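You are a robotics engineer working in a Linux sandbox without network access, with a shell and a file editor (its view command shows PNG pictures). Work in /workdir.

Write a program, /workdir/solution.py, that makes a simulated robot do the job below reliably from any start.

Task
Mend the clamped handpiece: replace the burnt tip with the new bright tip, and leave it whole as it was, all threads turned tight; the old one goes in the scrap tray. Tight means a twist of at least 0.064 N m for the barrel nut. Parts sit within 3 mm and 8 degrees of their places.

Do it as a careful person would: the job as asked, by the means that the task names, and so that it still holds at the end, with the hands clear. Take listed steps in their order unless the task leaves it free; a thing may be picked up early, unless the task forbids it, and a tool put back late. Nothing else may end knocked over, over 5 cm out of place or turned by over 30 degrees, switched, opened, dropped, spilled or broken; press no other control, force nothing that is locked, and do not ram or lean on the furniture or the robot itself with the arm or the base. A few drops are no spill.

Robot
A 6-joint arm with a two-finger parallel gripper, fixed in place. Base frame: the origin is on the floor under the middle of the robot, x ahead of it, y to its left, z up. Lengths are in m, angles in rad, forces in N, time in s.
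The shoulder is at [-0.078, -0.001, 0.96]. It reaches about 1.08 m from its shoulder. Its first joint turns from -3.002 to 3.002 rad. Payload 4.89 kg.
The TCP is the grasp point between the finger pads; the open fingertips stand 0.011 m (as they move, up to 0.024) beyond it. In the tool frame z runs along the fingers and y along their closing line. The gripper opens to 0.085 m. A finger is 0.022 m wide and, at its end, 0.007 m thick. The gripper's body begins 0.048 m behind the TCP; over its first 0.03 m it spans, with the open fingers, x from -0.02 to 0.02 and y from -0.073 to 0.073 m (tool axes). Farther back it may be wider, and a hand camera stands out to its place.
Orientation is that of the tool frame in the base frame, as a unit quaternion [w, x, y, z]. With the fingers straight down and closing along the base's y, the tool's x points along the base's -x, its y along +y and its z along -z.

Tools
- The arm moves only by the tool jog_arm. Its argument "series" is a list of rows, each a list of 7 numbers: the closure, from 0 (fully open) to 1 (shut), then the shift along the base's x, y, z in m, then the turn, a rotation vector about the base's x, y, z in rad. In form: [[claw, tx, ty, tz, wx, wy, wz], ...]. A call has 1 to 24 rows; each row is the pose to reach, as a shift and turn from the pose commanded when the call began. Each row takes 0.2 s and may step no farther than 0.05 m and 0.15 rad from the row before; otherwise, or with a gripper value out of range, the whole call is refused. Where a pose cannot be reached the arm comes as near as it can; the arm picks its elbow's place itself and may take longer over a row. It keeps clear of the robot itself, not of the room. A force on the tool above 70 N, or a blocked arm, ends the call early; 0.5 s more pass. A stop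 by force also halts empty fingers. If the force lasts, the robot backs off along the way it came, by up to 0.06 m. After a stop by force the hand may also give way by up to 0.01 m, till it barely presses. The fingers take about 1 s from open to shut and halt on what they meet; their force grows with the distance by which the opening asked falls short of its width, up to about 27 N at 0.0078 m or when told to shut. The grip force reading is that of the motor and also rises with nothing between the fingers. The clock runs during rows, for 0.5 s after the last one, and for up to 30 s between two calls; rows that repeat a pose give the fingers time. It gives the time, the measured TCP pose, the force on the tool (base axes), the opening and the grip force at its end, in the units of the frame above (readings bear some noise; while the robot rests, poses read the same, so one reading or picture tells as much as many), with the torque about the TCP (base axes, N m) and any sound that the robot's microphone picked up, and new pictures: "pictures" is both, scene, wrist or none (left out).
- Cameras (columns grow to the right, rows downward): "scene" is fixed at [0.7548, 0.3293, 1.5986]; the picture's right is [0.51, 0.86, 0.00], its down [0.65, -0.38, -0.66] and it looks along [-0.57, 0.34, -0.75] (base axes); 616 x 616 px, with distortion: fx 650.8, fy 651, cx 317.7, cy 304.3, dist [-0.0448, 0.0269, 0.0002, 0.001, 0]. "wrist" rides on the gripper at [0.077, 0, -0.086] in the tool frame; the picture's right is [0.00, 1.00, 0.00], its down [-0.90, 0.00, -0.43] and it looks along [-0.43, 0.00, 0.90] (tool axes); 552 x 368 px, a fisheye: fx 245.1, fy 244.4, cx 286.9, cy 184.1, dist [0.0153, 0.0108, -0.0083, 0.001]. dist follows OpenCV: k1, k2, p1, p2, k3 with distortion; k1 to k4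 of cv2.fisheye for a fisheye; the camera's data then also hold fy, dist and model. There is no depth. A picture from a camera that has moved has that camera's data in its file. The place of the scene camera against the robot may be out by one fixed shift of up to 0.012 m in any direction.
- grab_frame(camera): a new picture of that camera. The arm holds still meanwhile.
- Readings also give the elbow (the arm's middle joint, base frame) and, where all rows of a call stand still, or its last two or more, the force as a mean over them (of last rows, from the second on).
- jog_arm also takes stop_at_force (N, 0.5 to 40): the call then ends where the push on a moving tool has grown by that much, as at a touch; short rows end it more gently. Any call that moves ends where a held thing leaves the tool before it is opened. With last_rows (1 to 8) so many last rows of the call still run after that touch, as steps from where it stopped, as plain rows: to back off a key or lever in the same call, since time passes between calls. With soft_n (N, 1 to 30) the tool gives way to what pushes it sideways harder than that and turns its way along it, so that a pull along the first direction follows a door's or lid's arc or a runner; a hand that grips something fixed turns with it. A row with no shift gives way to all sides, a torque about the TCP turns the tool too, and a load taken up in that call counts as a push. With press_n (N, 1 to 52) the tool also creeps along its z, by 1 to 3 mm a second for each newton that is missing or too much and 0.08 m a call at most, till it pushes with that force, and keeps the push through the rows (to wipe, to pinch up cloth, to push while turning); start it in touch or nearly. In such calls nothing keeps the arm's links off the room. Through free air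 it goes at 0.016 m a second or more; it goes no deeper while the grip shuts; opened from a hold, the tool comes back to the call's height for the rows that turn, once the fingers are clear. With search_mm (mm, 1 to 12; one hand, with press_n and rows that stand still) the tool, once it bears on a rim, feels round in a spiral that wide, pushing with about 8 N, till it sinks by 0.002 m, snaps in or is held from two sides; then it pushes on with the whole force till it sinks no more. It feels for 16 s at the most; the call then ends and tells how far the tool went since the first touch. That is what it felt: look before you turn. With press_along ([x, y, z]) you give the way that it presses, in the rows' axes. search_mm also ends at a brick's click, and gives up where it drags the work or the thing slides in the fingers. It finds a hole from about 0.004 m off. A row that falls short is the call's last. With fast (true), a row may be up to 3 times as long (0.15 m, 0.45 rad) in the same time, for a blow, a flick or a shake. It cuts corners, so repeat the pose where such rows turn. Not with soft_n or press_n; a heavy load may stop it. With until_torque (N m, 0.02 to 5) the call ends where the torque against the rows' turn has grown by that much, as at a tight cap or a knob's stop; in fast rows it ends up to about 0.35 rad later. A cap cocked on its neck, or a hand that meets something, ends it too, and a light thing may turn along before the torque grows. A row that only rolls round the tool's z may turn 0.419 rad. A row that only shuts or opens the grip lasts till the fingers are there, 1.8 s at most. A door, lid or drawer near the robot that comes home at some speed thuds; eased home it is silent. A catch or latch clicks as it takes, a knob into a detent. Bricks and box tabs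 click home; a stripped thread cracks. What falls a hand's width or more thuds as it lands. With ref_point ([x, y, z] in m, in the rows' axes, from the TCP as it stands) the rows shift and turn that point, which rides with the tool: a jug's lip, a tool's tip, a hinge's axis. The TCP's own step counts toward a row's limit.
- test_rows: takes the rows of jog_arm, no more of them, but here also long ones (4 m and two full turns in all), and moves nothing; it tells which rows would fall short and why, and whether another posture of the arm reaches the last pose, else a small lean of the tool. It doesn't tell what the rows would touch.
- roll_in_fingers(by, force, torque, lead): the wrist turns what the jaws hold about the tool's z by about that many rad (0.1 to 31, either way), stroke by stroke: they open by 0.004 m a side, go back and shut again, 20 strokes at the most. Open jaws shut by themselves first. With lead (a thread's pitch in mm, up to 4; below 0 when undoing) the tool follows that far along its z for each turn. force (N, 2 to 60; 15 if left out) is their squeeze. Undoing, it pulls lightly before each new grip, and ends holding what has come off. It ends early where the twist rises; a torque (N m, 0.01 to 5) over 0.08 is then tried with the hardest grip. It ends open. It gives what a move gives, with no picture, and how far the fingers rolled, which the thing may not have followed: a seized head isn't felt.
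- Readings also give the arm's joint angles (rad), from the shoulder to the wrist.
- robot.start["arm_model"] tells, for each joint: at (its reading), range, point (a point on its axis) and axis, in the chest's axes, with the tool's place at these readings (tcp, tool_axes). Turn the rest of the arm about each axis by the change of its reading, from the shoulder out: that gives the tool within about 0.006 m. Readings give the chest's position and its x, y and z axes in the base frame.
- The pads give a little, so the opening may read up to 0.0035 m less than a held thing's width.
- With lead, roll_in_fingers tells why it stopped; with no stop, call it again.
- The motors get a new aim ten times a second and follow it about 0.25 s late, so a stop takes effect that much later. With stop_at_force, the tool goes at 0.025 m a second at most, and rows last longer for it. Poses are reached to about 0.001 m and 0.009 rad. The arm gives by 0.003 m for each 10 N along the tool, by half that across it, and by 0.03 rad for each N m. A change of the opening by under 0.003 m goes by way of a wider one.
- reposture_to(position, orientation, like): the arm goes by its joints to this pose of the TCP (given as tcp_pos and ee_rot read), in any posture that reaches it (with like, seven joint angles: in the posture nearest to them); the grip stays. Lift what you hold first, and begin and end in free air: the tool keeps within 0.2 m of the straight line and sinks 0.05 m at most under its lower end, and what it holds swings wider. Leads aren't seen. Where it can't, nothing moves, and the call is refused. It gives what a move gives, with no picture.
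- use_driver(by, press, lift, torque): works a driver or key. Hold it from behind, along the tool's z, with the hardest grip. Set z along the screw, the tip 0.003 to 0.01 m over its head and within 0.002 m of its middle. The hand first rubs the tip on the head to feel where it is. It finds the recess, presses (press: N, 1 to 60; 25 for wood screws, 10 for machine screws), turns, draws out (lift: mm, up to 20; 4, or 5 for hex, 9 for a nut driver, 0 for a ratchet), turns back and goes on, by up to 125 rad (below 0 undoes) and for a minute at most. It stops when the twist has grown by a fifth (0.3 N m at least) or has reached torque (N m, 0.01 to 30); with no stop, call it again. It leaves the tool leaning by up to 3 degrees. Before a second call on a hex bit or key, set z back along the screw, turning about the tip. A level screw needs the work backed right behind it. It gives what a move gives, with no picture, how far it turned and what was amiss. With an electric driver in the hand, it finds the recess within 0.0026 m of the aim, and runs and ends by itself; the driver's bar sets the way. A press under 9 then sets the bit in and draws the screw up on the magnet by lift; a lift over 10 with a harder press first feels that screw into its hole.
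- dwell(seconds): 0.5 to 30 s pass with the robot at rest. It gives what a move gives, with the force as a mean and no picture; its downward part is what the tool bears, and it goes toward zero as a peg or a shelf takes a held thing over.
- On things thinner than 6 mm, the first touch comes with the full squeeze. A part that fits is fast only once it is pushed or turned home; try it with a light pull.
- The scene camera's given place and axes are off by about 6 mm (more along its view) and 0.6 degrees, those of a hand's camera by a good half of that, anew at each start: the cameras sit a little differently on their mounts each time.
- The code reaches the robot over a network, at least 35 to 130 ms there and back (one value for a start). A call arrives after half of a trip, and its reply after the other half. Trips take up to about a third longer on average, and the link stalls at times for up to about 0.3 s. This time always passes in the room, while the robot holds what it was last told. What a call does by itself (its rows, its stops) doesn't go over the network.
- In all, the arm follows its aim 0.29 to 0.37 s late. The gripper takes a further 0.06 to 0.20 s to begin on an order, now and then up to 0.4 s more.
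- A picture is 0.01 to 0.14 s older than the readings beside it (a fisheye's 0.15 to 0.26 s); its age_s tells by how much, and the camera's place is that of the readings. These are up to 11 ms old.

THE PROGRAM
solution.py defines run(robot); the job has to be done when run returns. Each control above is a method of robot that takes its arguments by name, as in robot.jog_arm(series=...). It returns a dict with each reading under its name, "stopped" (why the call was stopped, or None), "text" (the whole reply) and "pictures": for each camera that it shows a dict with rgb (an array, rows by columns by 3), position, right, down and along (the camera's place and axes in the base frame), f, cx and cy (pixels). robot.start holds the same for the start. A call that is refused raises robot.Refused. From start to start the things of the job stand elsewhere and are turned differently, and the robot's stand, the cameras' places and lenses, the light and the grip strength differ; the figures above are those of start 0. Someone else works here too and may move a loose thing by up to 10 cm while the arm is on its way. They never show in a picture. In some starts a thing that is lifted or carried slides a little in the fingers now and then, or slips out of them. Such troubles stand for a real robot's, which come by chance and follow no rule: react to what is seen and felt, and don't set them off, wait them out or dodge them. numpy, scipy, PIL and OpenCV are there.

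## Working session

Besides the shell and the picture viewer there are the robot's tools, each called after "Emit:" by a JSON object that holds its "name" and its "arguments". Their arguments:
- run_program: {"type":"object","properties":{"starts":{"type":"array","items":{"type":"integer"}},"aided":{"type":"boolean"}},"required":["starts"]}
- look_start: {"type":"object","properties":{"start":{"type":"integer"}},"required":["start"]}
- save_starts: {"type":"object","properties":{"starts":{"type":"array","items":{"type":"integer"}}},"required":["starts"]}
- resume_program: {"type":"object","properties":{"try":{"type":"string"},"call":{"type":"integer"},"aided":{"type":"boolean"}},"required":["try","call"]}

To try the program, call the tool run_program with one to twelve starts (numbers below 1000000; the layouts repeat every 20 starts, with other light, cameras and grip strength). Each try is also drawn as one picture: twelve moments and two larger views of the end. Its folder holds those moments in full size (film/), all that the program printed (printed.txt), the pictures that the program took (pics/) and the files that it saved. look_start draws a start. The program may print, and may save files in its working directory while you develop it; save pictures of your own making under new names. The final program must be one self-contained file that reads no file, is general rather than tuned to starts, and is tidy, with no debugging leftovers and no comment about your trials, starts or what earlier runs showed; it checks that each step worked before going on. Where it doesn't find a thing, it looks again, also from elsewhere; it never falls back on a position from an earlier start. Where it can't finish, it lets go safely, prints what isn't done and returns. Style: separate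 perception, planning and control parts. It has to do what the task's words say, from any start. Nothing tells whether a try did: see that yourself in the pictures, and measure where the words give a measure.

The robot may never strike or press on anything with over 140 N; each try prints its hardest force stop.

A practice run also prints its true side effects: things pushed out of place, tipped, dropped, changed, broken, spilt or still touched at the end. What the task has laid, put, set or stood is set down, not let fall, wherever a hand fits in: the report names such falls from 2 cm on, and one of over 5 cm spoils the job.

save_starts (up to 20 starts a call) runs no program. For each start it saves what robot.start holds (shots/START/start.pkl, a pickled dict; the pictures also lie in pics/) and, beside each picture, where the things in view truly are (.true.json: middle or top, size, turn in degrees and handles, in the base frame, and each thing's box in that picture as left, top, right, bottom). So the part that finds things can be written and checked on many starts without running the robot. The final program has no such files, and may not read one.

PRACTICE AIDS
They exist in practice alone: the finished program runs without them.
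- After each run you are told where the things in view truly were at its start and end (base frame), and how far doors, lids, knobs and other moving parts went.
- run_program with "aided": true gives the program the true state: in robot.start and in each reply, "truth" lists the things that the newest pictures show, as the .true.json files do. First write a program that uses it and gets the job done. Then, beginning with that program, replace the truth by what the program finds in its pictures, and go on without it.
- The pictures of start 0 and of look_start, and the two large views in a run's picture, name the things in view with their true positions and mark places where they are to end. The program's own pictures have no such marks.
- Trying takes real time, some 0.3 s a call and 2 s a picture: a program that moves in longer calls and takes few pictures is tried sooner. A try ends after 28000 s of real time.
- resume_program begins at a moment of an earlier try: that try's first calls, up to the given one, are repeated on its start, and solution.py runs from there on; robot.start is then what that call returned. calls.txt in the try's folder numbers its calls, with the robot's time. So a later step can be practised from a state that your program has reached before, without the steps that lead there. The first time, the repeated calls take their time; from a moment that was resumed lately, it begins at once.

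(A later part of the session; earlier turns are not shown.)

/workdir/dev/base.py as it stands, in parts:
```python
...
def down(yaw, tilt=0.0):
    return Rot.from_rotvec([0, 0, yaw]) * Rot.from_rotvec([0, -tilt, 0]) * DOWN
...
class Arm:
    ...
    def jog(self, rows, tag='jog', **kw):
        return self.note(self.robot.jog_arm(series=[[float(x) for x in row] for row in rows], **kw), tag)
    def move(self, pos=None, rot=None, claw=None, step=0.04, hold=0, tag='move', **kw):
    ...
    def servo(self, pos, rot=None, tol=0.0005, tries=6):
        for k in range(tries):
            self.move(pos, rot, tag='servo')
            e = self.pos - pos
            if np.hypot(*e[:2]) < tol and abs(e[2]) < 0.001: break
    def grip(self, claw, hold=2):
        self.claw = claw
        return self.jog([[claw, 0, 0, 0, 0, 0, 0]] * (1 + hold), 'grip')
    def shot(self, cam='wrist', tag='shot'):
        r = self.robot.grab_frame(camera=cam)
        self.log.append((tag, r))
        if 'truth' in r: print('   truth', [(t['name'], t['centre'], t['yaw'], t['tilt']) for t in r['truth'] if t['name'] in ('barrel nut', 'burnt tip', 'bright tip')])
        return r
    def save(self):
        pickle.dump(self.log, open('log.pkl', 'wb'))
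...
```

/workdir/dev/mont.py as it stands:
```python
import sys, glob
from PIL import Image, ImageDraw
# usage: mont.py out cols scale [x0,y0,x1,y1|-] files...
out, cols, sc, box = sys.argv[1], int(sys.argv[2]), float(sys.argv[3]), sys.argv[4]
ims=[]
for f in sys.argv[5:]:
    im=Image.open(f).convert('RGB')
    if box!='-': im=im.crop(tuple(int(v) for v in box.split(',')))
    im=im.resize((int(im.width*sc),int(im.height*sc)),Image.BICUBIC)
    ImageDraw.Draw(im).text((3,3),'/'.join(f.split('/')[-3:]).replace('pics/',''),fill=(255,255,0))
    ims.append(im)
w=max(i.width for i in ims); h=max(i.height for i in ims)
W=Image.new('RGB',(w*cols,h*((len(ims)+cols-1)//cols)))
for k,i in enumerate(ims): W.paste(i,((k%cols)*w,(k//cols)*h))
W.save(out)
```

View /tmp/b.png

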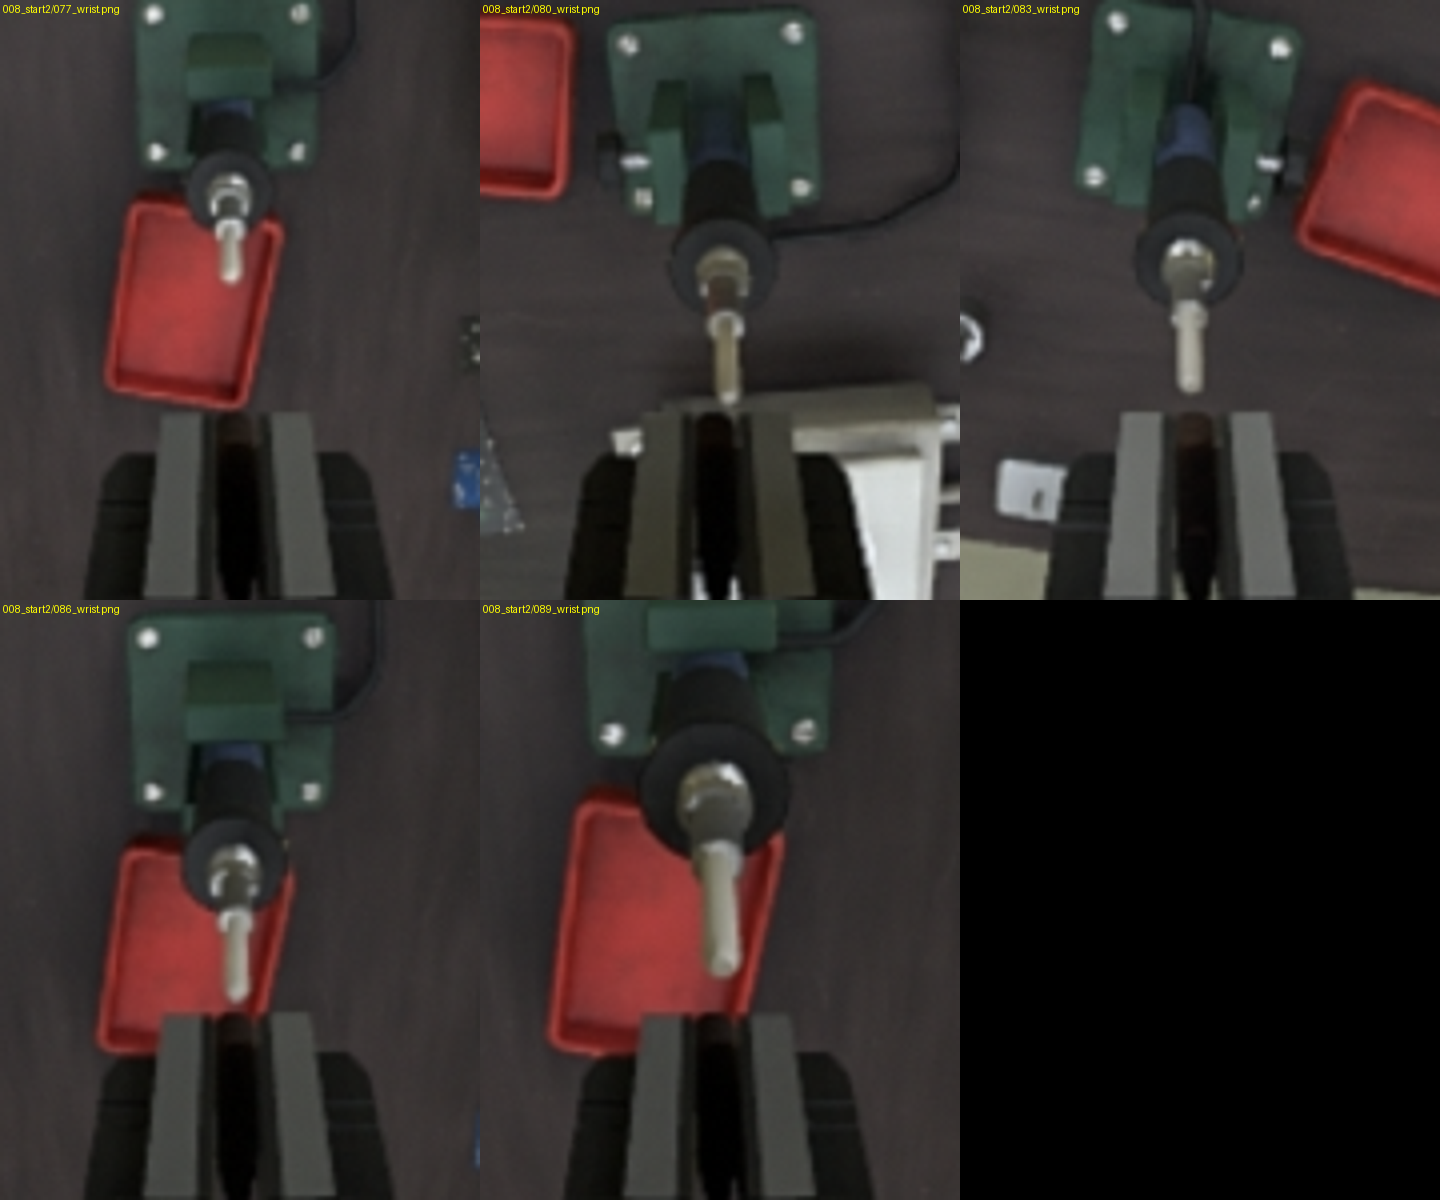

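View /tmp/a.png

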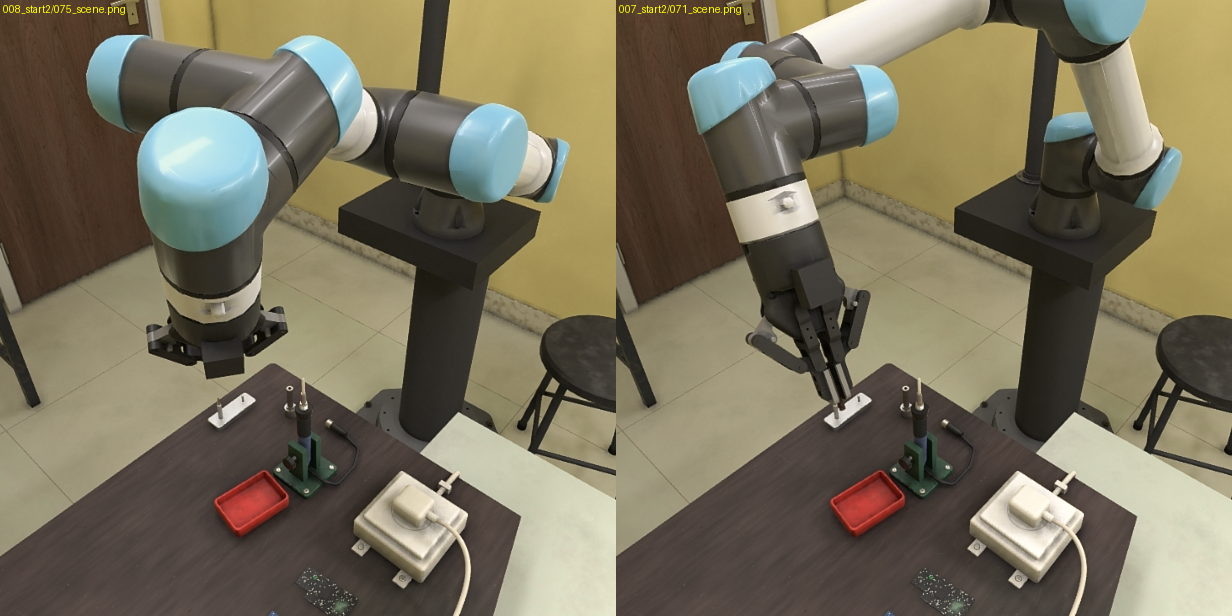

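```bash
cd /workdir; cat dev/base.py > solution.py; cat >> solution.py <<'EOF'

def run(robot):
    a = Arm(robot, 1)
    x, y = .72, .19
    tx, ty = 0.804, 0.176
    u = np.array([np.cos(np.radians(-100)), np.sin(np.radians(-100)), 0])   # lean toward u
    R = Rot.from_rotvec(np.cross([0, 0, 1], u) * 0.3) * down(2.3)
    zt = R.apply([0, 0, 1])
    foot = np.array([tx, ty, 0.7655]) - 0.02 * u + [0.004, 0, 0]
    g = foot - 0.036 * zt
    a.move([g[0], g[1], 1.01], down(2.3))
    a.move([g[0], g[1], 0.95], R)
    a.move(g + [0, 0, 0.008], R, step=0.02, hold=1); a.shot('scene')
    a.move(g + [0, 0, -0.004], step=0.0005, stop_at_force=2)
    a.grip(0.72); a.shot()
    a.move(a.pos - 0.05 * zt, step=0.01, hold=2); a.shot()
    a.move([a.pos[0], a.pos[1], 1.0], R)
    bx, by = 0.734, 0.037
    a.move([bx, by, 1.0], down(0), claw=0.6)
    a.move([bx, by, 0.90], down(0), hold=2); a.shot()
    a.move([bx, by, 0.85], down(0), hold=2); a.shot()
    a.move([bx, by, 0.85], down(1.5), hold=2); a.shot()
    a.move([bx, by, 0.82], down(1.5), hold=2); a.shot()
    a.servo([bx, by, 0.80], down(1.5)); a.shot()
    a.grip(1.0); a.shot()
    a.move([bx, by, 0.83], step=0.003, hold=2); a.shot()
    a.move([bx, by, 1.0], down(1.5))
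    a.move([x, y, 1.0], down(0))
    a.servo([x, y, 0.972], down(0)); a.shot()
    a.save()
EOF
```

```text
(no output)
```

Emit:
{"name": "resume_program", "arguments": {"try": "runs/007_start2", "call": 55, "aided": true}}

```text
start 2: the program ran to its end; ended at 311 s after 35 calls; force stops 0; side effects: it tip is still touched; picture: runs/009_start2/film.png
truly, at the start (base frame, m): bright tip middle [0.734, 0.037, 0.79], turned 0.0 degrees; barrel nut middle [0.72, 0.19, 0.913], turned 0.0 degrees; burnt tip middle [0.72, 0.19, 0.931], turned 0.0 degrees; scrap top [0.804, 0.176, 0.764], turned -100.0 degrees
truly, at the end (base frame, m): bright tip middle [0.72, 0.191, 0.962], turned -86.0 degrees; barrel nut middle [0.656, 0.103, 0.787], turned -11.0 degrees; burnt tip middle [0.814, 0.178, 0.767], turned -176.0 degrees; scrap top [0.804, 0.176, 0.764], turned -100.0 degrees; scrap tray middle [0.804, 0.176, 0.769], turned -100.0 degrees; charger plug middle [0.7, 0.345, 0.802], turned 180.0 degrees; tip rack middle [0.712, 0.037, 0.77], turned -1.0 degrees; dead board middle [0.83, 0.32, 0.761], turned -174.0 degrees; donor board middle [0.9, 0.32, 0.761], turned -177.0 degrees; charger cord middle [0.833, 0.454, 0.78]; white usb-a plug middle [0.938, 0.401, 0.764], turned 153.0 degrees; cleaning rag middle [0.974, 0.452, 0.764]
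], -176.0, 90)]
move 291.1 p [0.7341, 0.0365, 0.8503] q [0.002, -0.683, 0.73, -0.002] F [-0.29, 0.07, -0.32] T [-0.02, 0.02, 0.0] w 0.0341 0.0
   truth [('bright tip', [0.734, 0.037, 0.79], 0.0, 0), ('barrel nut', [0.656, 0.103, 0.787], -11.0, 0)]
move 292.6 p [0.7357, 0.037, 0.8203] q [-0.002, -0.683, 0.731, 0.002] F [-0.09, -0.15, -0.45] T [0.01, -0.01, 0.02] w 0.0341 0.1
   truth [('bright tip', [0.734, 0.037, 0.79], 0.0, 0), ('barrel nut', [0.656, 0.103, 0.787], -11.0, 0)]
servo 293.6 p [0.7336, 0.0379, 0.8005] q [0.001, -0.68, 0.733, -0.001] F [0.5, 0.4, -0.2] T [-0.03, 0.03, 0.02] w 0.0341 0.0
servo 294.6 p [0.7344, 0.0372, 0.7992] q [0.001, -0.68, 0.733, -0.002] F [0.4, 0.8, -0.5] T [0.01, -0.01, -0.02] w 0.0341 0.1
   truth [('bright tip', [0.734, 0.037, 0.79], 0.0, 0), ('barrel nut', [0.656, 0.103, 0.787], -11.0, 0)]
grip 296.6 p [0.7342, 0.0373, 0.7992] q [0.001, -0.681, 0.732, -0.001] F [-0.14, 0.14, 0.12] T [0.02, -0.01, 0.02] w 0.0064 27.6
   truth [('bright tip', [0.734, 0.037, 0.79], 0.0, 0), ('barrel nut', [0.656, 0.103, 0.787], -11.0, 0), ('burnt tip', [0.814, 0.178, 0.767], -176.0, 90)]
move 300.1 p [0.7329, 0.0354, 0.8286] q [0.001, -0.681, 0.732, -0.001] F [0.11, 0.11, 0.49] T [0.0, 0.01, -0.02] w 0.0064 27.1
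   truth [('bright tip', [0.733, 0.035, 0.819], 0.0, 0), ('barrel nut', [0.656, 0.103, 0.787], -11.0, 0)]
move 301.9 p [0.7333, 0.0349, 1.005] q [-0.001, -0.681, 0.732, 0.001] F [0.0, -0.1, 0.4] T [0.02, 0.01, -0.01] w 0.0064 27.0
move 304.9 p [0.7219, 0.1913, 0.9962] q [0.002, -0.003, 1.0, -0.001] F [0.2, 0.1, -0.7] T [0.02, 0.0, 0.0] w 0.0064 27.1
servo 305.8 p [0.7179, 0.1894, 0.9729] q [-0.001, 0.002, 1.0, 0.003] F [0.1, 0.8, -1.1] T [-0.01, -0.02, -0.02] w 0.0064 26.8
servo 306.7 p [0.7213, 0.1907, 0.9717] q [-0.002, 0.002, 1.0, -0.003] F [-0.2, -0.6, -0.7] T [-0.04, -0.02, 0.0] w 0.0064 27.5
servo 307.6 p [0.7196, 0.1906, 0.9729] q [0.002, -0.003, 1.0, -0.001] F [-0.1, 0.5, 0.4] T [0.0, 0.02, -0.01] w 0.0064 27.2
servo 308.6 p [0.7205, 0.1901, 0.9717] q [-0.001, 0.002, 1.0, 0.003] F [0.3, -0.1, -0.1] T [-0.02, 0.03, 0.03] w 0.0064 27.5
servo 309.5 p [0.719, 0.19, 0.9719] q [0.002, -0.003, 1.0, -0.001] F [-0.1, 0.1, 0.1] T [0.01, 0.05, -0.01] w 0.0064 27.2
servo 310.4 p [0.72, 0.1909, 0.9717] q [-0.004, 0.002, 1.0, 0.0] F [-0.6, 0.5, -0.1] T [0.0, 0.01, 0.0] w 0.0064 27.3
   truth [('bright tip', [0.72, 0.191, 0.962], -86.0, 0), ('barrel nut', [0.656, 0.103, 0.787], -11.0, 0), ('burnt tip', [0.814, 0.178, 0.767], -176.0, 90)]
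```

```bash
cd /workdir; cat runs/009*/printed.txt | cut -c1-250; tail -3 runs/009*/calls.txt;  python3 dev/mont.py /tmp/b.png 5 2.3 220,80,360,290 runs/009*/pics/*_wrist.png; python3 dev/mont.py /tmp/a.png 2 1.5 - runs/009*/pics/*_scene.png
```

```text
move 265.9 p [0.809, 0.1845, 1.0103] q [0.0, 0.914, -0.406, 0.003] F [0.1, -0.5, -0.1] T [-0.03, -0.03, 0.03] w 0.0064 27.3
move 267.2 p [0.8104, 0.1863, 0.9522] q [-0.146, 0.902, -0.404, -0.036] F [0.9, 0.0, -0.5] T [0.02, -0.05, -0.02] w 0.0064 27.5
move 269.8 p [0.8088, 0.1852, 0.806] q [-0.143, 0.903, -0.404, -0.037] F [-0.4, 0.3, 0.8] T [0.02, 0.02, -0.01] w 0.0064 27.5
   truth [('bright tip', [0.734, 0.037, 0.79], 0.0, 0), ('barrel nut', [0.656, 0.103, 0.787], -11.0, 0), ('burnt tip', [0.809, 0.19, 0.792], 130.0, 17)]
move 274.1 p [0.8103, 0.1853, 0.799] q [-0.142, 0.902, -0.405, -0.037] F [-0.8, -1.0, -0.3] T [0.0, 0.02, -0.02] w 0.0064 27.5 stopped in row 18: the force on the tool changed by as much as was asked; the commanded pose now lies on the row's line, as
grip 275.9 p [0.8104, 0.1854, 0.7991] q [-0.142, 0.902, -0.405, -0.037] F [-0.02, -0.11, 0.0] T [-0.02, -0.03, -0.01] w 0.024 0.0
   truth [('barrel nut', [0.656, 0.103, 0.787], -11.0, 0), ('burnt tip', [0.814, 0.178, 0.767], -176.0, 90)]
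move 278.3 p [0.8088, 0.1708, 0.8468] q [-0.142, 0.902, -0.405, -0.037] F [-0.34, 0.05, 0.09] T [0.01, -0.03, 0.01] w 0.024 0.1
   truth [('bright tip', [0.734, 0.037, 0.79], 0.0, 0), ('barrel nut', [0.656, 0.103, 0.787], -11.0, 0), ('burnt tip', [0.814, 0.178, 0.767], -176.0, 90)]
move 280.2 p [0.8075, 0.1686, 0.9996] q [-0.145, 0.902, -0.404, -0.036] F [0.1, 0.0, -0.3] T [0.03, -0.02, 0.04] w 0.024 0.1
move 284.3 p [0.735, 0.039, 0.9997] q [0.002, -0.001, 1.0, -0.001] F [-0.3, -0.3, -0.2] T [-0.01, 0.02, 0.0] w 0.0341 0.0
move 286.0 p [0.7328, 0.0379, 0.9006] q [0.001, -0.002, 1.0, -0.001] F [0.29, 0.13, -0.46] T [0.01, 0.02, 0.02] w 0.0341 0.1
   truth [('bright tip', [0.734, 0.037, 0.79], 0.0, 0), ('barrel nut', [0.656, 0.103, 0.787], -11.0, 0), ('burnt tip', [0.814, 0.178, 0.767], -176.0, 90)]
move 287.7 p [0.7337, 0.0361, 0.8502] q [-0.002, 0.003, 1.0, 0.003] F [0.25, 0.16, -0.24] T [-0.03, 0.01, -0.01] w 0.0341 0.2
   truth [('bright tip', [0.734, 0.037, 0.79], 0.0, 0), ('barrel nut', [0.656, 0.103, 0.787], -11.0, 0), ('burnt tip', [0.814, 0.178, 0.767], -176.0, 90)]
move 291.1 p [0.7341, 0.0365, 0.8503] q [0.002, -0.683, 0.73, -0.002] F [-0.29, 0.07, -0.32] T [-0.02, 0.02, 0.0] w 0.0341 0.0
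   truth [('bright tip', [0.734, 0.037, 0.79], 0.0, 0), ('barrel nut', [0.656, 0.103, 0.787], -11.0, 0)]
move 292.6 p [0.7357, 0.037, 0.8203] q [-0.002, -0.683, 0.731, 0.002] F [-0.09, -0.15, -0.45] T [0.01, -0.01, 0.02] w 0.0341 0.1
   truth [('bright tip', [0.734, 0.037, 0.79], 0.0, 0), ('barrel nut', [0.656, 0.103, 0.787], -11.0, 0)]
servo 293.6 p [0.7336, 0.0379, 0.8005] q [0.001, -0.68, 0.733, -0.001] F [0.5, 0.4, -0.2] T [-0.03, 0.03, 0.02] w 0.0341 0.0
servo 294.6 p [0.7344, 0.0372, 0.7992] q [0.001, -0.68, 0.733, -0.002] F [0.4, 0.8, -0.5] T [0.01, -0.01, -0.02] w 0.0341 0.1
   truth [('bright tip', [0.734, 0.037, 0.79], 0.0, 0), ('barrel nut', [0.656, 0.103, 0.787], -11.0, 0)]
grip 296.6 p [0.7342, 0.0373, 0.7992] q [0.001, -0.681, 0.732, -0.001] F [-0.14, 0.14, 0.12] T [0.02, -0.01, 0.02] w 0.0064 27.6
   truth [('bright tip', [0.734, 0.037, 0.79], 0.0, 0), ('barrel nut', [0.656, 0.103, 0.787], -11.0, 0), ('burnt tip', [0.814, 0.178, 0.767], -176.0, 90)]
move 300.1 p [0.7329, 0.0354, 0.8286] q [0.001, -0.681, 0.732, -0.001] F [0.11, 0.11, 0.49] T [0.0, 0.01, -0.02] w 0.0064 27.1
   truth [('bright tip', [0.733, 0.035, 0.819], 0.0, 0), ('barrel nut', [0.656, 0.103, 0.787], -11.0, 0)]
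move 301.9 p [0.7333, 0.0349, 1.005] q [-0.001, -0.681, 0.732, 0.001] F [0.0, -0.1, 0.4] T [0.02, 0.01, -0.01] w 0.0064 27.0
move 304.9 p [0.7219, 0.1913, 0.9962] q [0.002, -0.003, 1.0, -0.001] F [0.2, 0.1, -0.7] T [0.02, 0.0, 0.0] w 0.0064 27.1
servo 305.8 p [0.7179, 0.1894, 0.9729] q [-0.001, 0.002, 1.0, 0.003] F [0.1, 0.8, -1.1] T [-0.01, -0.02, -0.02] w 0.0064 26.8
servo 306.7 p [0.7213, 0.1907, 0.9717] q [-0.002, 0.002, 1.0, -0.003] F [-0.2, -0.6, -0.7] T [-0.04, -0.02, 0.0] w 0.0064 27.5
servo 307.6 p [0.7196, 0.1906, 0.9729] q [0.002, -0.003, 1.0, -0.001] F [-0.1, 0.5, 0.4] T [0.0, 0.02, -0.01] w 0.0064 27.2
servo 308.6 p [0.7205, 0.1901, 0.9717] q [-0.001, 0.002, 1.0, 0.003] F [0.3, -0.1, -0.1] T [-0.02, 0.03, 0.03] w 0.0064 27.5
servo 309.5 p [0.719, 0.19, 0.9719] q [0.002, -0.003, 1.0, -0.001] F [-0.1, 0.1, 0.1] T [0.01, 0.05, -0.01] w 0.0064 27.2
servo 310.4 p [0.72, 0.1909, 0.9717] q [-0.004, 0.002, 1.0, 0.0] F [-0.6, 0.5, -0.1] T [0.0, 0.01, 0.0] w 0.0064 27.3
   truth [('bright tip', [0.72, 0.191, 0.962], -86.0, 0), ('barrel nut', [0.656, 0.103, 0.787], -11.0, 0), ('burnt tip', [0.814, 0.178, 0.767], -176.0, 90)]
88 309.5 s jog_arm
89 310.4 s jog_arm
90 310.6 s grab_frame
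```

View /tmp/b.png

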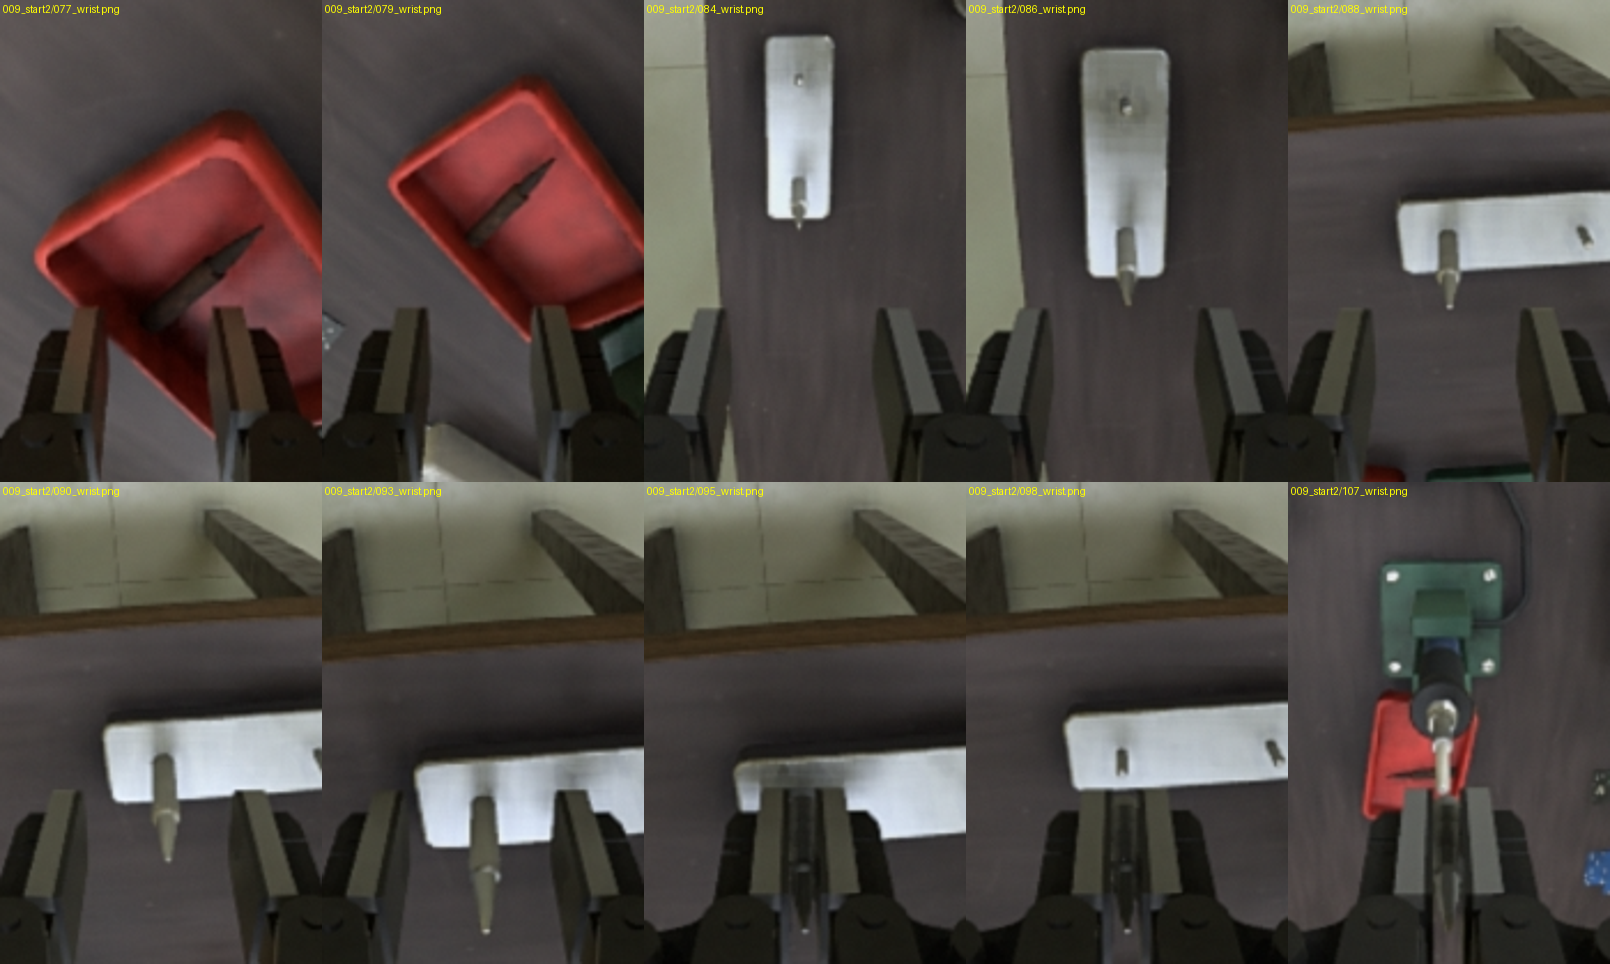

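View /tmp/a.png

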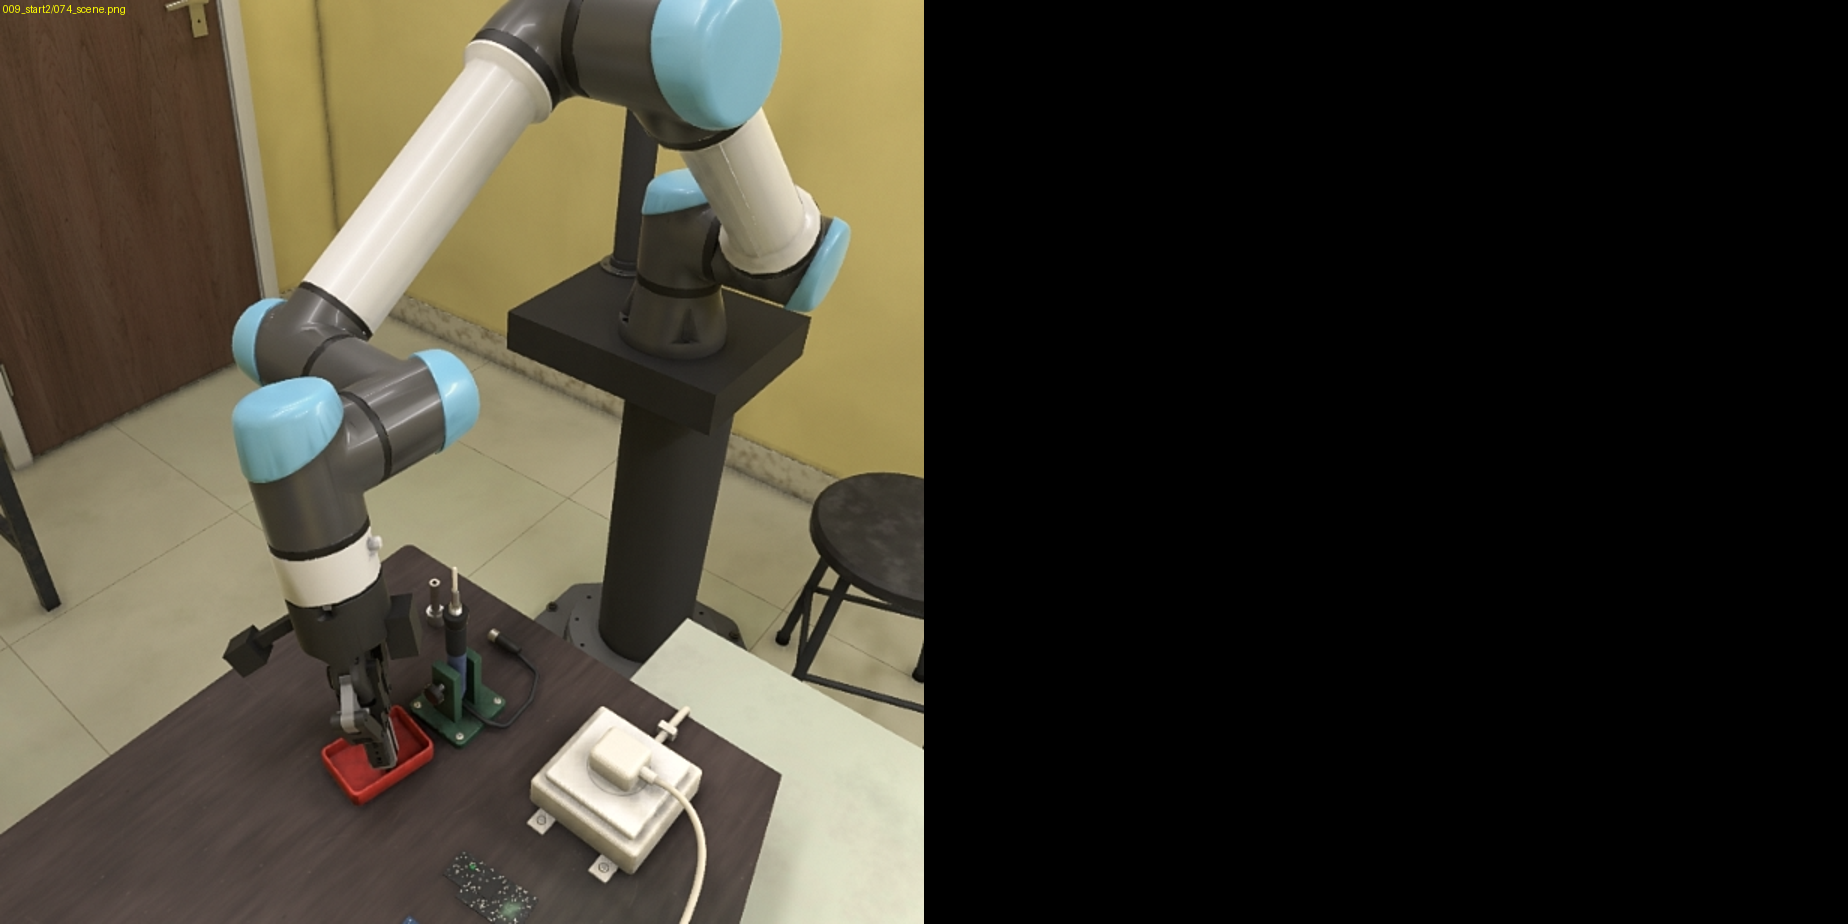

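```bash
cd /workdir; cat dev/base.py > solution.py; cat >> solution.py <<'EOF'

def run(robot):
    a = Arm(robot, 1)
    x, y = .72, .19
    note = a.note
    for off in ((0,0),(0,.0007),(0,-.0012),(.0012,0),(-.0012,0),(0,.002)):
        print('OFF', off)
        a.note = lambda r, tag='': (setattr(a,'last',r), r)[1]
        a.servo([x+off[0], y+off[1], 0.9675], None, tol=0.0004, tries=8)
        a.note = note
        print('   at', a.pos)
        for k in range(5):
            r = a.jog([[1,0,0,-.001,0,0,0],[1,0,0,-.002,0,0,0]]+[[1,0,0,-.002,0,0,0]]*3, 'step')
            if r['mean force'][2] > 2.5: break
        a.shot()
        a.move([*a.pos[:2], 0.968], step=0.003)
    a.save()
EOF
```

```text
(no output)
```

Emit:
{"name": "resume_program", "arguments": {"try": "runs/009_start2", "call": 89, "aided": true}}

```text
start 2: the program ran to its end; ended at 381 s after 63 calls; force stops 0; side effects: it tip is still touched; picture: runs/010_start2/film.png
truly, at the start (base frame, m): bright tip middle [0.734, 0.037, 0.79], turned 0.0 degrees; barrel nut middle [0.72, 0.19, 0.913], turned 0.0 degrees; burnt tip middle [0.72, 0.19, 0.931], turned 0.0 degrees; scrap top [0.804, 0.176, 0.764], turned -100.0 degrees
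truly, at the end (base frame, m): bright tip middle [0.72, 0.19, 0.957], turned -86.0 degrees; barrel nut middle [0.656, 0.103, 0.787], turned -11.0 degrees; burnt tip middle [0.814, 0.177, 0.767], turned 3.0 degrees; scrap top [0.804, 0.176, 0.764], turned -100.0 degrees; scrap tray middle [0.804, 0.176, 0.769], turned -100.0 degrees; charger plug middle [0.7, 0.345, 0.802], turned 180.0 degrees; tip rack middle [0.711, 0.037, 0.77], turned 0.0 degrees; dead board middle [0.83, 0.32, 0.761], turned -174.0 degrees; donor board middle [0.9, 0.32, 0.761], turned -177.0 degrees; charger cord middle [0.833, 0.454, 0.78]; white usb-a plug middle [0.938, 0.401, 0.764], turned 153.0 degrees; cleaning rag middle [0.974, 0.452, 0.764]
w 0.0064 27.2
step 343.1 p [0.7206, 0.1896, 0.9629] q [-0.003, 0.003, 1.0, 0.0] F [-0.63, -0.24, 2.7] T [0.02, 0.08, 0.01] w 0.0064 27.1
   truth [('bright tip', [0.721, 0.19, 0.953], -86.0, 0), ('barrel nut', [0.656, 0.103, 0.787], -11.0, 0), ('burnt tip', [0.814, 0.177, 0.767], 3.0, 90)]
move 344.4 p [0.7213, 0.1901, 0.9675] q [-0.002, 0.003, 1.0, -0.001] F [-0.2, 0.3, 0.3] T [0.0, 0.02, 0.02] w 0.0064 27.1
OFF (0.0012, 0)
   at [0.7214 0.1903 0.9672]
step 349.8 p [0.7219, 0.1895, 0.9655] q [-0.002, 0.003, 1.0, -0.001] F [-0.06, 0.27, 0.02] T [0.0, -0.02, -0.02] w 0.0064 26.9
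step 351.6 p [0.721, 0.1901, 0.9635] q [-0.003, 0.003, 1.0, -0.001] F [-0.76, -0.53, 1.5] T [-0.02, 0.02, 0.01] w 0.0064 27.2
step 353.3 p [0.7208, 0.1903, 0.963] q [-0.003, 0.003, 1.0, -0.002] F [-3.99, -1.76, 3.64] T [-0.05, 0.14, -0.01] w 0.0064 27.8
   truth [('bright tip', [0.721, 0.19, 0.953], -86.0, 0), ('barrel nut', [0.656, 0.103, 0.787], -11.0, 0), ('burnt tip', [0.814, 0.177, 0.767], 3.0, 90)]
move 354.5 p [0.7209, 0.1902, 0.967] q [-0.002, 0.003, 1.0, -0.001] F [1.2, -0.2, 0.3] T [-0.04, 0.02, 0.02] w 0.0064 27.3
OFF (-0.0012, 0)
   at [0.7193 0.1899 0.9678]
step 363.8 p [0.719, 0.1901, 0.9656] q [-0.002, 0.003, 1.0, -0.001] F [-0.05, -0.2, -0.29] T [-0.02, 0.01, -0.01] w 0.0064 27.3
step 365.6 p [0.7197, 0.1902, 0.9631] q [-0.001, 0.003, 1.0, -0.001] F [1.42, 0.16, 1.15] T [0.02, -0.04, -0.03] w 0.0064 26.7
step 367.3 p [0.7196, 0.1901, 0.9614] q [0.0, 0.003, 1.0, -0.002] F [3.3, -0.75, 1.75] T [-0.06, -0.1, 0.01] w 0.0064 27.3
step 369.0 p [0.7197, 0.1899, 0.96] q [0.0, 0.003, 1.0, 0.0] F [3.56, 1.06, 1.02] T [0.0, -0.14, -0.03] w 0.0064 27.5
step 370.7 p [0.7199, 0.19, 0.957] q [0.0, 0.003, 1.0, 0.0] F [2.91, 1.45, 0.71] T [0.05, -0.1, 0.0] w 0.0064 27.5
   truth [('bright tip', [0.72, 0.19, 0.947], -86.0, 0), ('barrel nut', [0.656, 0.103, 0.787], -11.0, 0), ('burnt tip', [0.814, 0.177, 0.767], 3.0, 90)]
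move 372.4 p [0.7182, 0.19, 0.9674] q [-0.002, 0.003, 1.0, -0.001] F [0.3, -0.3, 0.7] T [0.02, -0.02, 0.03] w 0.0064 27.1
OFF (0, 0.002)
   at [0.7197 0.192  0.9667]
step 379.7 p [0.7188, 0.1913, 0.9647] q [-0.001, 0.003, 1.0, -0.001] F [-0.17, -0.04, 2.87] T [-0.05, 0.02, 0.04] w 0.0064 26.6
   truth [('bright tip', [0.719, 0.191, 0.955], -86.0, 0), ('barrel nut', [0.656, 0.103, 0.787], -11.0, 0), ('burnt tip', [0.814, 0.177, 0.767], 3.0, 90)]
move 381.0 p [0.7197, 0.1904, 0.9669] q [-0.002, 0.003, 1.0, -0.001] F [0.2, -0.8, -0.6] T [-0.02, -0.02, 0.0] w 0.0064 27.2
```

```bash
cd /workdir; cat runs/010*/printed.txt | cut -c1-130
```

```text
OFF (0, 0)
   at [0.7205 0.1901 0.9683]
step 318.9 p [0.7206, 0.1899, 0.9658] q [0.0, 0.003, 1.0, 0.001] F [0.04, 0.04, -0.02] T [0.0, -0.01, 0.02] w 0.0064 27.1
step 320.7 p [0.7199, 0.189, 0.9645] q [0.0, 0.003, 1.0, 0.001] F [0.19, 0.09, 0.07] T [0.05, 0.01, -0.02] w 0.0064 27.1
step 322.4 p [0.7199, 0.1896, 0.9615] q [0.001, 0.003, 1.0, 0.002] F [1.56, 1.53, 0.51] T [0.03, -0.02, -0.01] w 0.0064 27.4
step 324.1 p [0.7199, 0.1896, 0.9603] q [0.002, 0.003, 1.0, 0.002] F [2.42, 2.64, 1.21] T [0.08, -0.08, 0.03] w 0.0064 26.7
step 325.8 p [0.7204, 0.1897, 0.9579] q [-0.002, 0.003, 1.0, 0.0] F [0.55, 1.62, 0.15] T [0.04, -0.02, -0.04] w 0.0064 27.4
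   truth [('bright tip', [0.72, 0.19, 0.948], -86.0, 0), ('barrel nut', [0.656, 0.103, 0.787], -11.0, 0), ('burnt tip', [0.814, 0.
move 327.7 p [0.7204, 0.189, 0.967] q [-0.002, 0.003, 1.0, -0.001] F [-0.3, 0.5, -1.0] T [0.02, -0.04, -0.02] w 0.0064 27.6
OFF (0, 0.0007)
   at [0.7201 0.191  0.9668]
step 331.3 p [0.7207, 0.1916, 0.9648] q [-0.002, 0.003, 1.0, -0.001] F [0.2, -0.2, -0.03] T [0.03, 0.02, -0.03] w 0.0064 27.5
step 333.0 p [0.7202, 0.1921, 0.9645] q [-0.001, 0.003, 1.0, -0.001] F [-0.57, -0.07, 3.87] T [0.0, 0.03, 0.01] w 0.0064 27.0
   truth [('bright tip', [0.72, 0.192, 0.955], -86.0, 0), ('barrel nut', [0.656, 0.103, 0.787], -11.0, 0), ('burnt tip', [0.814, 0
move 334.3 p [0.7202, 0.1923, 0.9665] q [-0.002, 0.003, 1.0, -0.001] F [0.2, 0.1, -1.0] T [-0.02, 0.02, 0.01] w 0.0064 27.2
OFF (0, -0.0012)
   at [0.7198 0.189  0.9675]
step 339.7 p [0.7204, 0.1884, 0.9668] q [-0.002, 0.003, 1.0, -0.001] F [-0.05, -0.16, 0.06] T [0.01, 0.0, -0.03] w 0.0064 27.5
step 341.4 p [0.7204, 0.1884, 0.9648] q [-0.002, 0.003, 1.0, -0.001] F [-0.3, -0.02, 0.0] T [0.01, -0.01, -0.01] w 0.0064 27.2
step 343.1 p [0.7206, 0.1896, 0.9629] q [-0.003, 0.003, 1.0, 0.0] F [-0.63, -0.24, 2.7] T [0.02, 0.08, 0.01] w 0.0064 27.1
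   truth [('bright tip', [0.721, 0.19, 0.953], -86.0, 0), ('barrel nut', [0.656, 0.103, 0.787], -11.0, 0), ('burnt tip', [0.814, 0
move 344.4 p [0.7213, 0.1901, 0.9675] q [-0.002, 0.003, 1.0, -0.001] F [-0.2, 0.3, 0.3] T [0.0, 0.02, 0.02] w 0.0064 27.1
OFF (0.0012, 0)
   at [0.7214 0.1903 0.9672]
step 349.8 p [0.7219, 0.1895, 0.9655] q [-0.002, 0.003, 1.0, -0.001] F [-0.06, 0.27, 0.02] T [0.0, -0.02, -0.02] w 0.0064 26.9
step 351.6 p [0.721, 0.1901, 0.9635] q [-0.003, 0.003, 1.0, -0.001] F [-0.76, -0.53, 1.5] T [-0.02, 0.02, 0.01] w 0.0064 27.2
step 353.3 p [0.7208, 0.1903, 0.963] q [-0.003, 0.003, 1.0, -0.002] F [-3.99, -1.76, 3.64] T [-0.05, 0.14, -0.01] w 0.0064 27.8
   truth [('bright tip', [0.721, 0.19, 0.953], -86.0, 0), ('barrel nut', [0.656, 0.103, 0.787], -11.0, 0), ('burnt tip', [0.814, 0
move 354.5 p [0.7209, 0.1902, 0.967] q [-0.002, 0.003, 1.0, -0.001] F [1.2, -0.2, 0.3] T [-0.04, 0.02, 0.02] w 0.0064 27.3
OFF (-0.0012, 0)
   at [0.7193 0.1899 0.9678]
step 363.8 p [0.719, 0.1901, 0.9656] q [-0.002, 0.003, 1.0, -0.001] F [-0.05, -0.2, -0.29] T [-0.02, 0.01, -0.01] w 0.0064 27.3
step 365.6 p [0.7197, 0.1902, 0.9631] q [-0.001, 0.003, 1.0, -0.001] F [1.42, 0.16, 1.15] T [0.02, -0.04, -0.03] w 0.0064 26.7
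step 367.3 p [0.7196, 0.1901, 0.9614] q [0.0, 0.003, 1.0, -0.002] F [3.3, -0.75, 1.75] T [-0.06, -0.1, 0.01] w 0.0064 27.3
step 369.0 p [0.7197, 0.1899, 0.96] q [0.0, 0.003, 1.0, 0.0] F [3.56, 1.06, 1.02] T [0.0, -0.14, -0.03] w 0.0064 27.5
step 370.7 p [0.7199, 0.19, 0.957] q [0.0, 0.003, 1.0, 0.0] F [2.91, 1.45, 0.71] T [0.05, -0.1, 0.0] w 0.0064 27.5
   truth [('bright tip', [0.72, 0.19, 0.947], -86.0, 0), ('barrel nut', [0.656, 0.103, 0.787], -11.0, 0), ('burnt tip', [0.814, 0.
move 372.4 p [0.7182, 0.19, 0.9674] q [-0.002, 0.003, 1.0, -0.001] F [0.3, -0.3, 0.7] T [0.02, -0.02, 0.03] w 0.0064 27.1
OFF (0, 0.002)
   at [0.7197 0.192  0.9667]
step 379.7 p [0.7188, 0.1913, 0.9647] q [-0.001, 0.003, 1.0, -0.001] F [-0.17, -0.04, 2.87] T [-0.05, 0.02, 0.04] w 0.0064 26.6
   truth [('bright tip', [0.719, 0.191, 0.955], -86.0, 0), ('barrel nut', [0.656, 0.103, 0.787], -11.0, 0), ('burnt tip', [0.814, 
move 381.0 p [0.7197, 0.1904, 0.9669] q [-0.002, 0.003, 1.0, -0.001] F [0.2, -0.8, -0.6] T [-0.02, -0.02, 0.0] w 0.0064 27.2
```

```bash
cd /workdir; cat dev/base.py > solution.py; cat >> solution.py <<'EOF'

def run(robot):
    a = Arm(robot, 1)
    x, y = .72, .19
    note = a.note
    def go(off, z=0.9675):
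        print('OFF', off)
        a.note = lambda r, tag='': (setattr(a,'last',r), r)[1]
        a.servo([x+off[0], y+off[1], z], None, tol=0.0005, tries=8)
        a.note = note
        print('   at', a.pos)
    still = [[1,0,0,0,0,0,0]]
    for off, kw in (((.0025,0), dict(press_n=6, search_mm=4)), ((0,.0025), dict(press_n=6, search_mm=4)), ((.001,0), dict(press_n=4, soft_n=1)), ((0,0), dict(press_n=4))):
        go(off)
        a.jog(still*(3 if 'search_mm' in kw else 20), str(kw), **kw)
        a.note(robot.dwell(seconds=0.5), 'dwell')
        a.shot()
        a.move([x, y, 0.968], step=0.003)
    a.save()
EOF
```

```text
(no output)
```

Emit:
{"name": "resume_program", "arguments": {"try": "runs/009_start2", "call": 89, "aided": true}}

```text
start 2: the program ran to its end; ended at 362 s after 33 calls; force stops 0; side effects: it tip is still touched; picture: runs/011_start2/film.png
truly, at the start (base frame, m): bright tip middle [0.734, 0.037, 0.79], turned 0.0 degrees; barrel nut middle [0.72, 0.19, 0.913], turned 0.0 degrees; burnt tip middle [0.72, 0.19, 0.931], turned 0.0 degrees; scrap top [0.804, 0.176, 0.764], turned -100.0 degrees
truly, at the end (base frame, m): bright tip middle [0.72, 0.189, 0.958], turned -86.0 degrees; barrel nut middle [0.656, 0.103, 0.787], turned -11.0 degrees; burnt tip middle [0.814, 0.177, 0.767], turned 3.0 degrees; scrap top [0.804, 0.176, 0.764], turned -100.0 degrees; scrap tray middle [0.804, 0.176, 0.769], turned -100.0 degrees; charger plug middle [0.7, 0.345, 0.802], turned 180.0 degrees; tip rack middle [0.711, 0.037, 0.77], turned 0.0 degrees; dead board middle [0.83, 0.32, 0.761], turned -174.0 degrees; donor board middle [0.9, 0.32, 0.761], turned -177.0 degrees; charger cord middle [0.833, 0.454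, 0.78]; white usb-a plug middle [0.938, 0.401, 0.764], turned 153.0 degrees; cleaning rag middle [0.974, 0.452, 0.764]
irst touch: [-0.0022, 0.0001, -0.024] stopped in row 3: it sank and bears again, or is held from two sides; the commanded pose is now the measured one
dwell 321.8 p [0.7202, 0.1901, 0.9406] q [-0.003, 0.003, 1.0, -0.004] F [0.02, -0.19, 0.33] T [0.02, -0.01, 0.03] w 0.0064 26.7
   truth [('bright tip', [0.72, 0.19, 0.931], -86.0, 1), ('barrel nut', [0.656, 0.103, 0.787], -11.0, 0), ('burnt tip', [0.814, 0.177, 0.767], 3.0, 90)]
move 324.6 p [0.7214, 0.189, 0.9674] q [-0.003, 0.003, 1.0, -0.004] F [-0.1, 0.1, 0.1] T [0.0, 0.0, -0.01] w 0.0064 27.5
OFF (0, 0.0025)
   at [0.7198 0.1922 0.9675]
{'press_n': 6, 'search_mm': 4} 332.6 p [0.7202, 0.1901, 0.9407] q [-0.003, 0.003, 1.0, -0.004] F [-0.2, 0.04, 3.38] T [0.03, -0.01, 0.0] w 0.0064 27.2 the tool went since the first touch: [0.0007, -0.0023, -0.024] stopped in row 3: it sank and bears again, or is held from two sides; the commanded pose is now the measured one
dwell 333.7 p [0.7202, 0.1901, 0.9407] q [-0.003, 0.003, 1.0, -0.004] F [0.12, 0.05, 0.24] T [0.0, -0.02, -0.05] w 0.0064 27.2
   truth [('bright tip', [0.72, 0.19, 0.931], -86.0, 1), ('barrel nut', [0.656, 0.103, 0.787], -11.0, 0), ('burnt tip', [0.814, 0.177, 0.767], 3.0, 90)]
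move 336.5 p [0.72, 0.1905, 0.9682] q [-0.003, 0.003, 1.0, -0.004] F [0.3, -0.2, -1.0] T [0.02, 0.01, 0.01] w 0.0064 27.4
OFF (0.001, 0)
   at [0.7206 0.1897 0.967 ]
{'press_n': 4, 'soft_n': 1} 343.1 p [0.7203, 0.1901, 0.9407] q [-0.003, 0.004, 1.0, -0.003] F [-0.25, 0.17, 1.11] T [0.03, 0.02, 0.03] w 0.0064 27.3
dwell 344.2 p [0.7203, 0.1901, 0.9407] q [-0.003, 0.004, 1.0, -0.003] F [-0.19, -0.18, 4.57] T [0.04, 0.02, -0.03] w 0.0064 27.5
   truth [('bright tip', [0.72, 0.19, 0.931], -86.0, 1), ('barrel nut', [0.656, 0.103, 0.787], -11.0, 0), ('burnt tip', [0.814, 0.177, 0.767], 3.0, 90)]
move 347.1 p [0.7209, 0.1902, 0.9661] q [-0.004, 0.003, 1.0, -0.004] F [-0.3, 0.0, -0.4] T [0.01, 0.01, 0.01] w 0.0064 27.0
OFF (0, 0)
   at [0.7209 0.19   0.9668]
{'press_n': 4} 359.2 p [0.7207, 0.19, 0.9525] q [-0.004, 0.003, 1.0, -0.003] F [-2.09, 1.69, 0.84] T [0.03, 0.05, 0.02] w 0.0064 27.0
dwell 360.3 p [0.7207, 0.19, 0.9524] q [-0.004, 0.003, 1.0, -0.003] F [-2.11, 2.35, 0.87] T [0.07, 0.07, 0.0] w 0.0064 27.5
   truth [('bright tip', [0.72, 0.19, 0.943], -86.0, 1), ('barrel nut', [0.656, 0.103, 0.787], -11.0, 0), ('burnt tip', [0.814, 0.177, 0.767], 3.0, 90)]
move 362.4 p [0.7198, 0.1889, 0.968] q [-0.003, 0.003, 1.0, -0.004] F [-0.1, 0.0, -0.4] T [0.03, 0.03, 0.02] w 0.0064 27.7
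```

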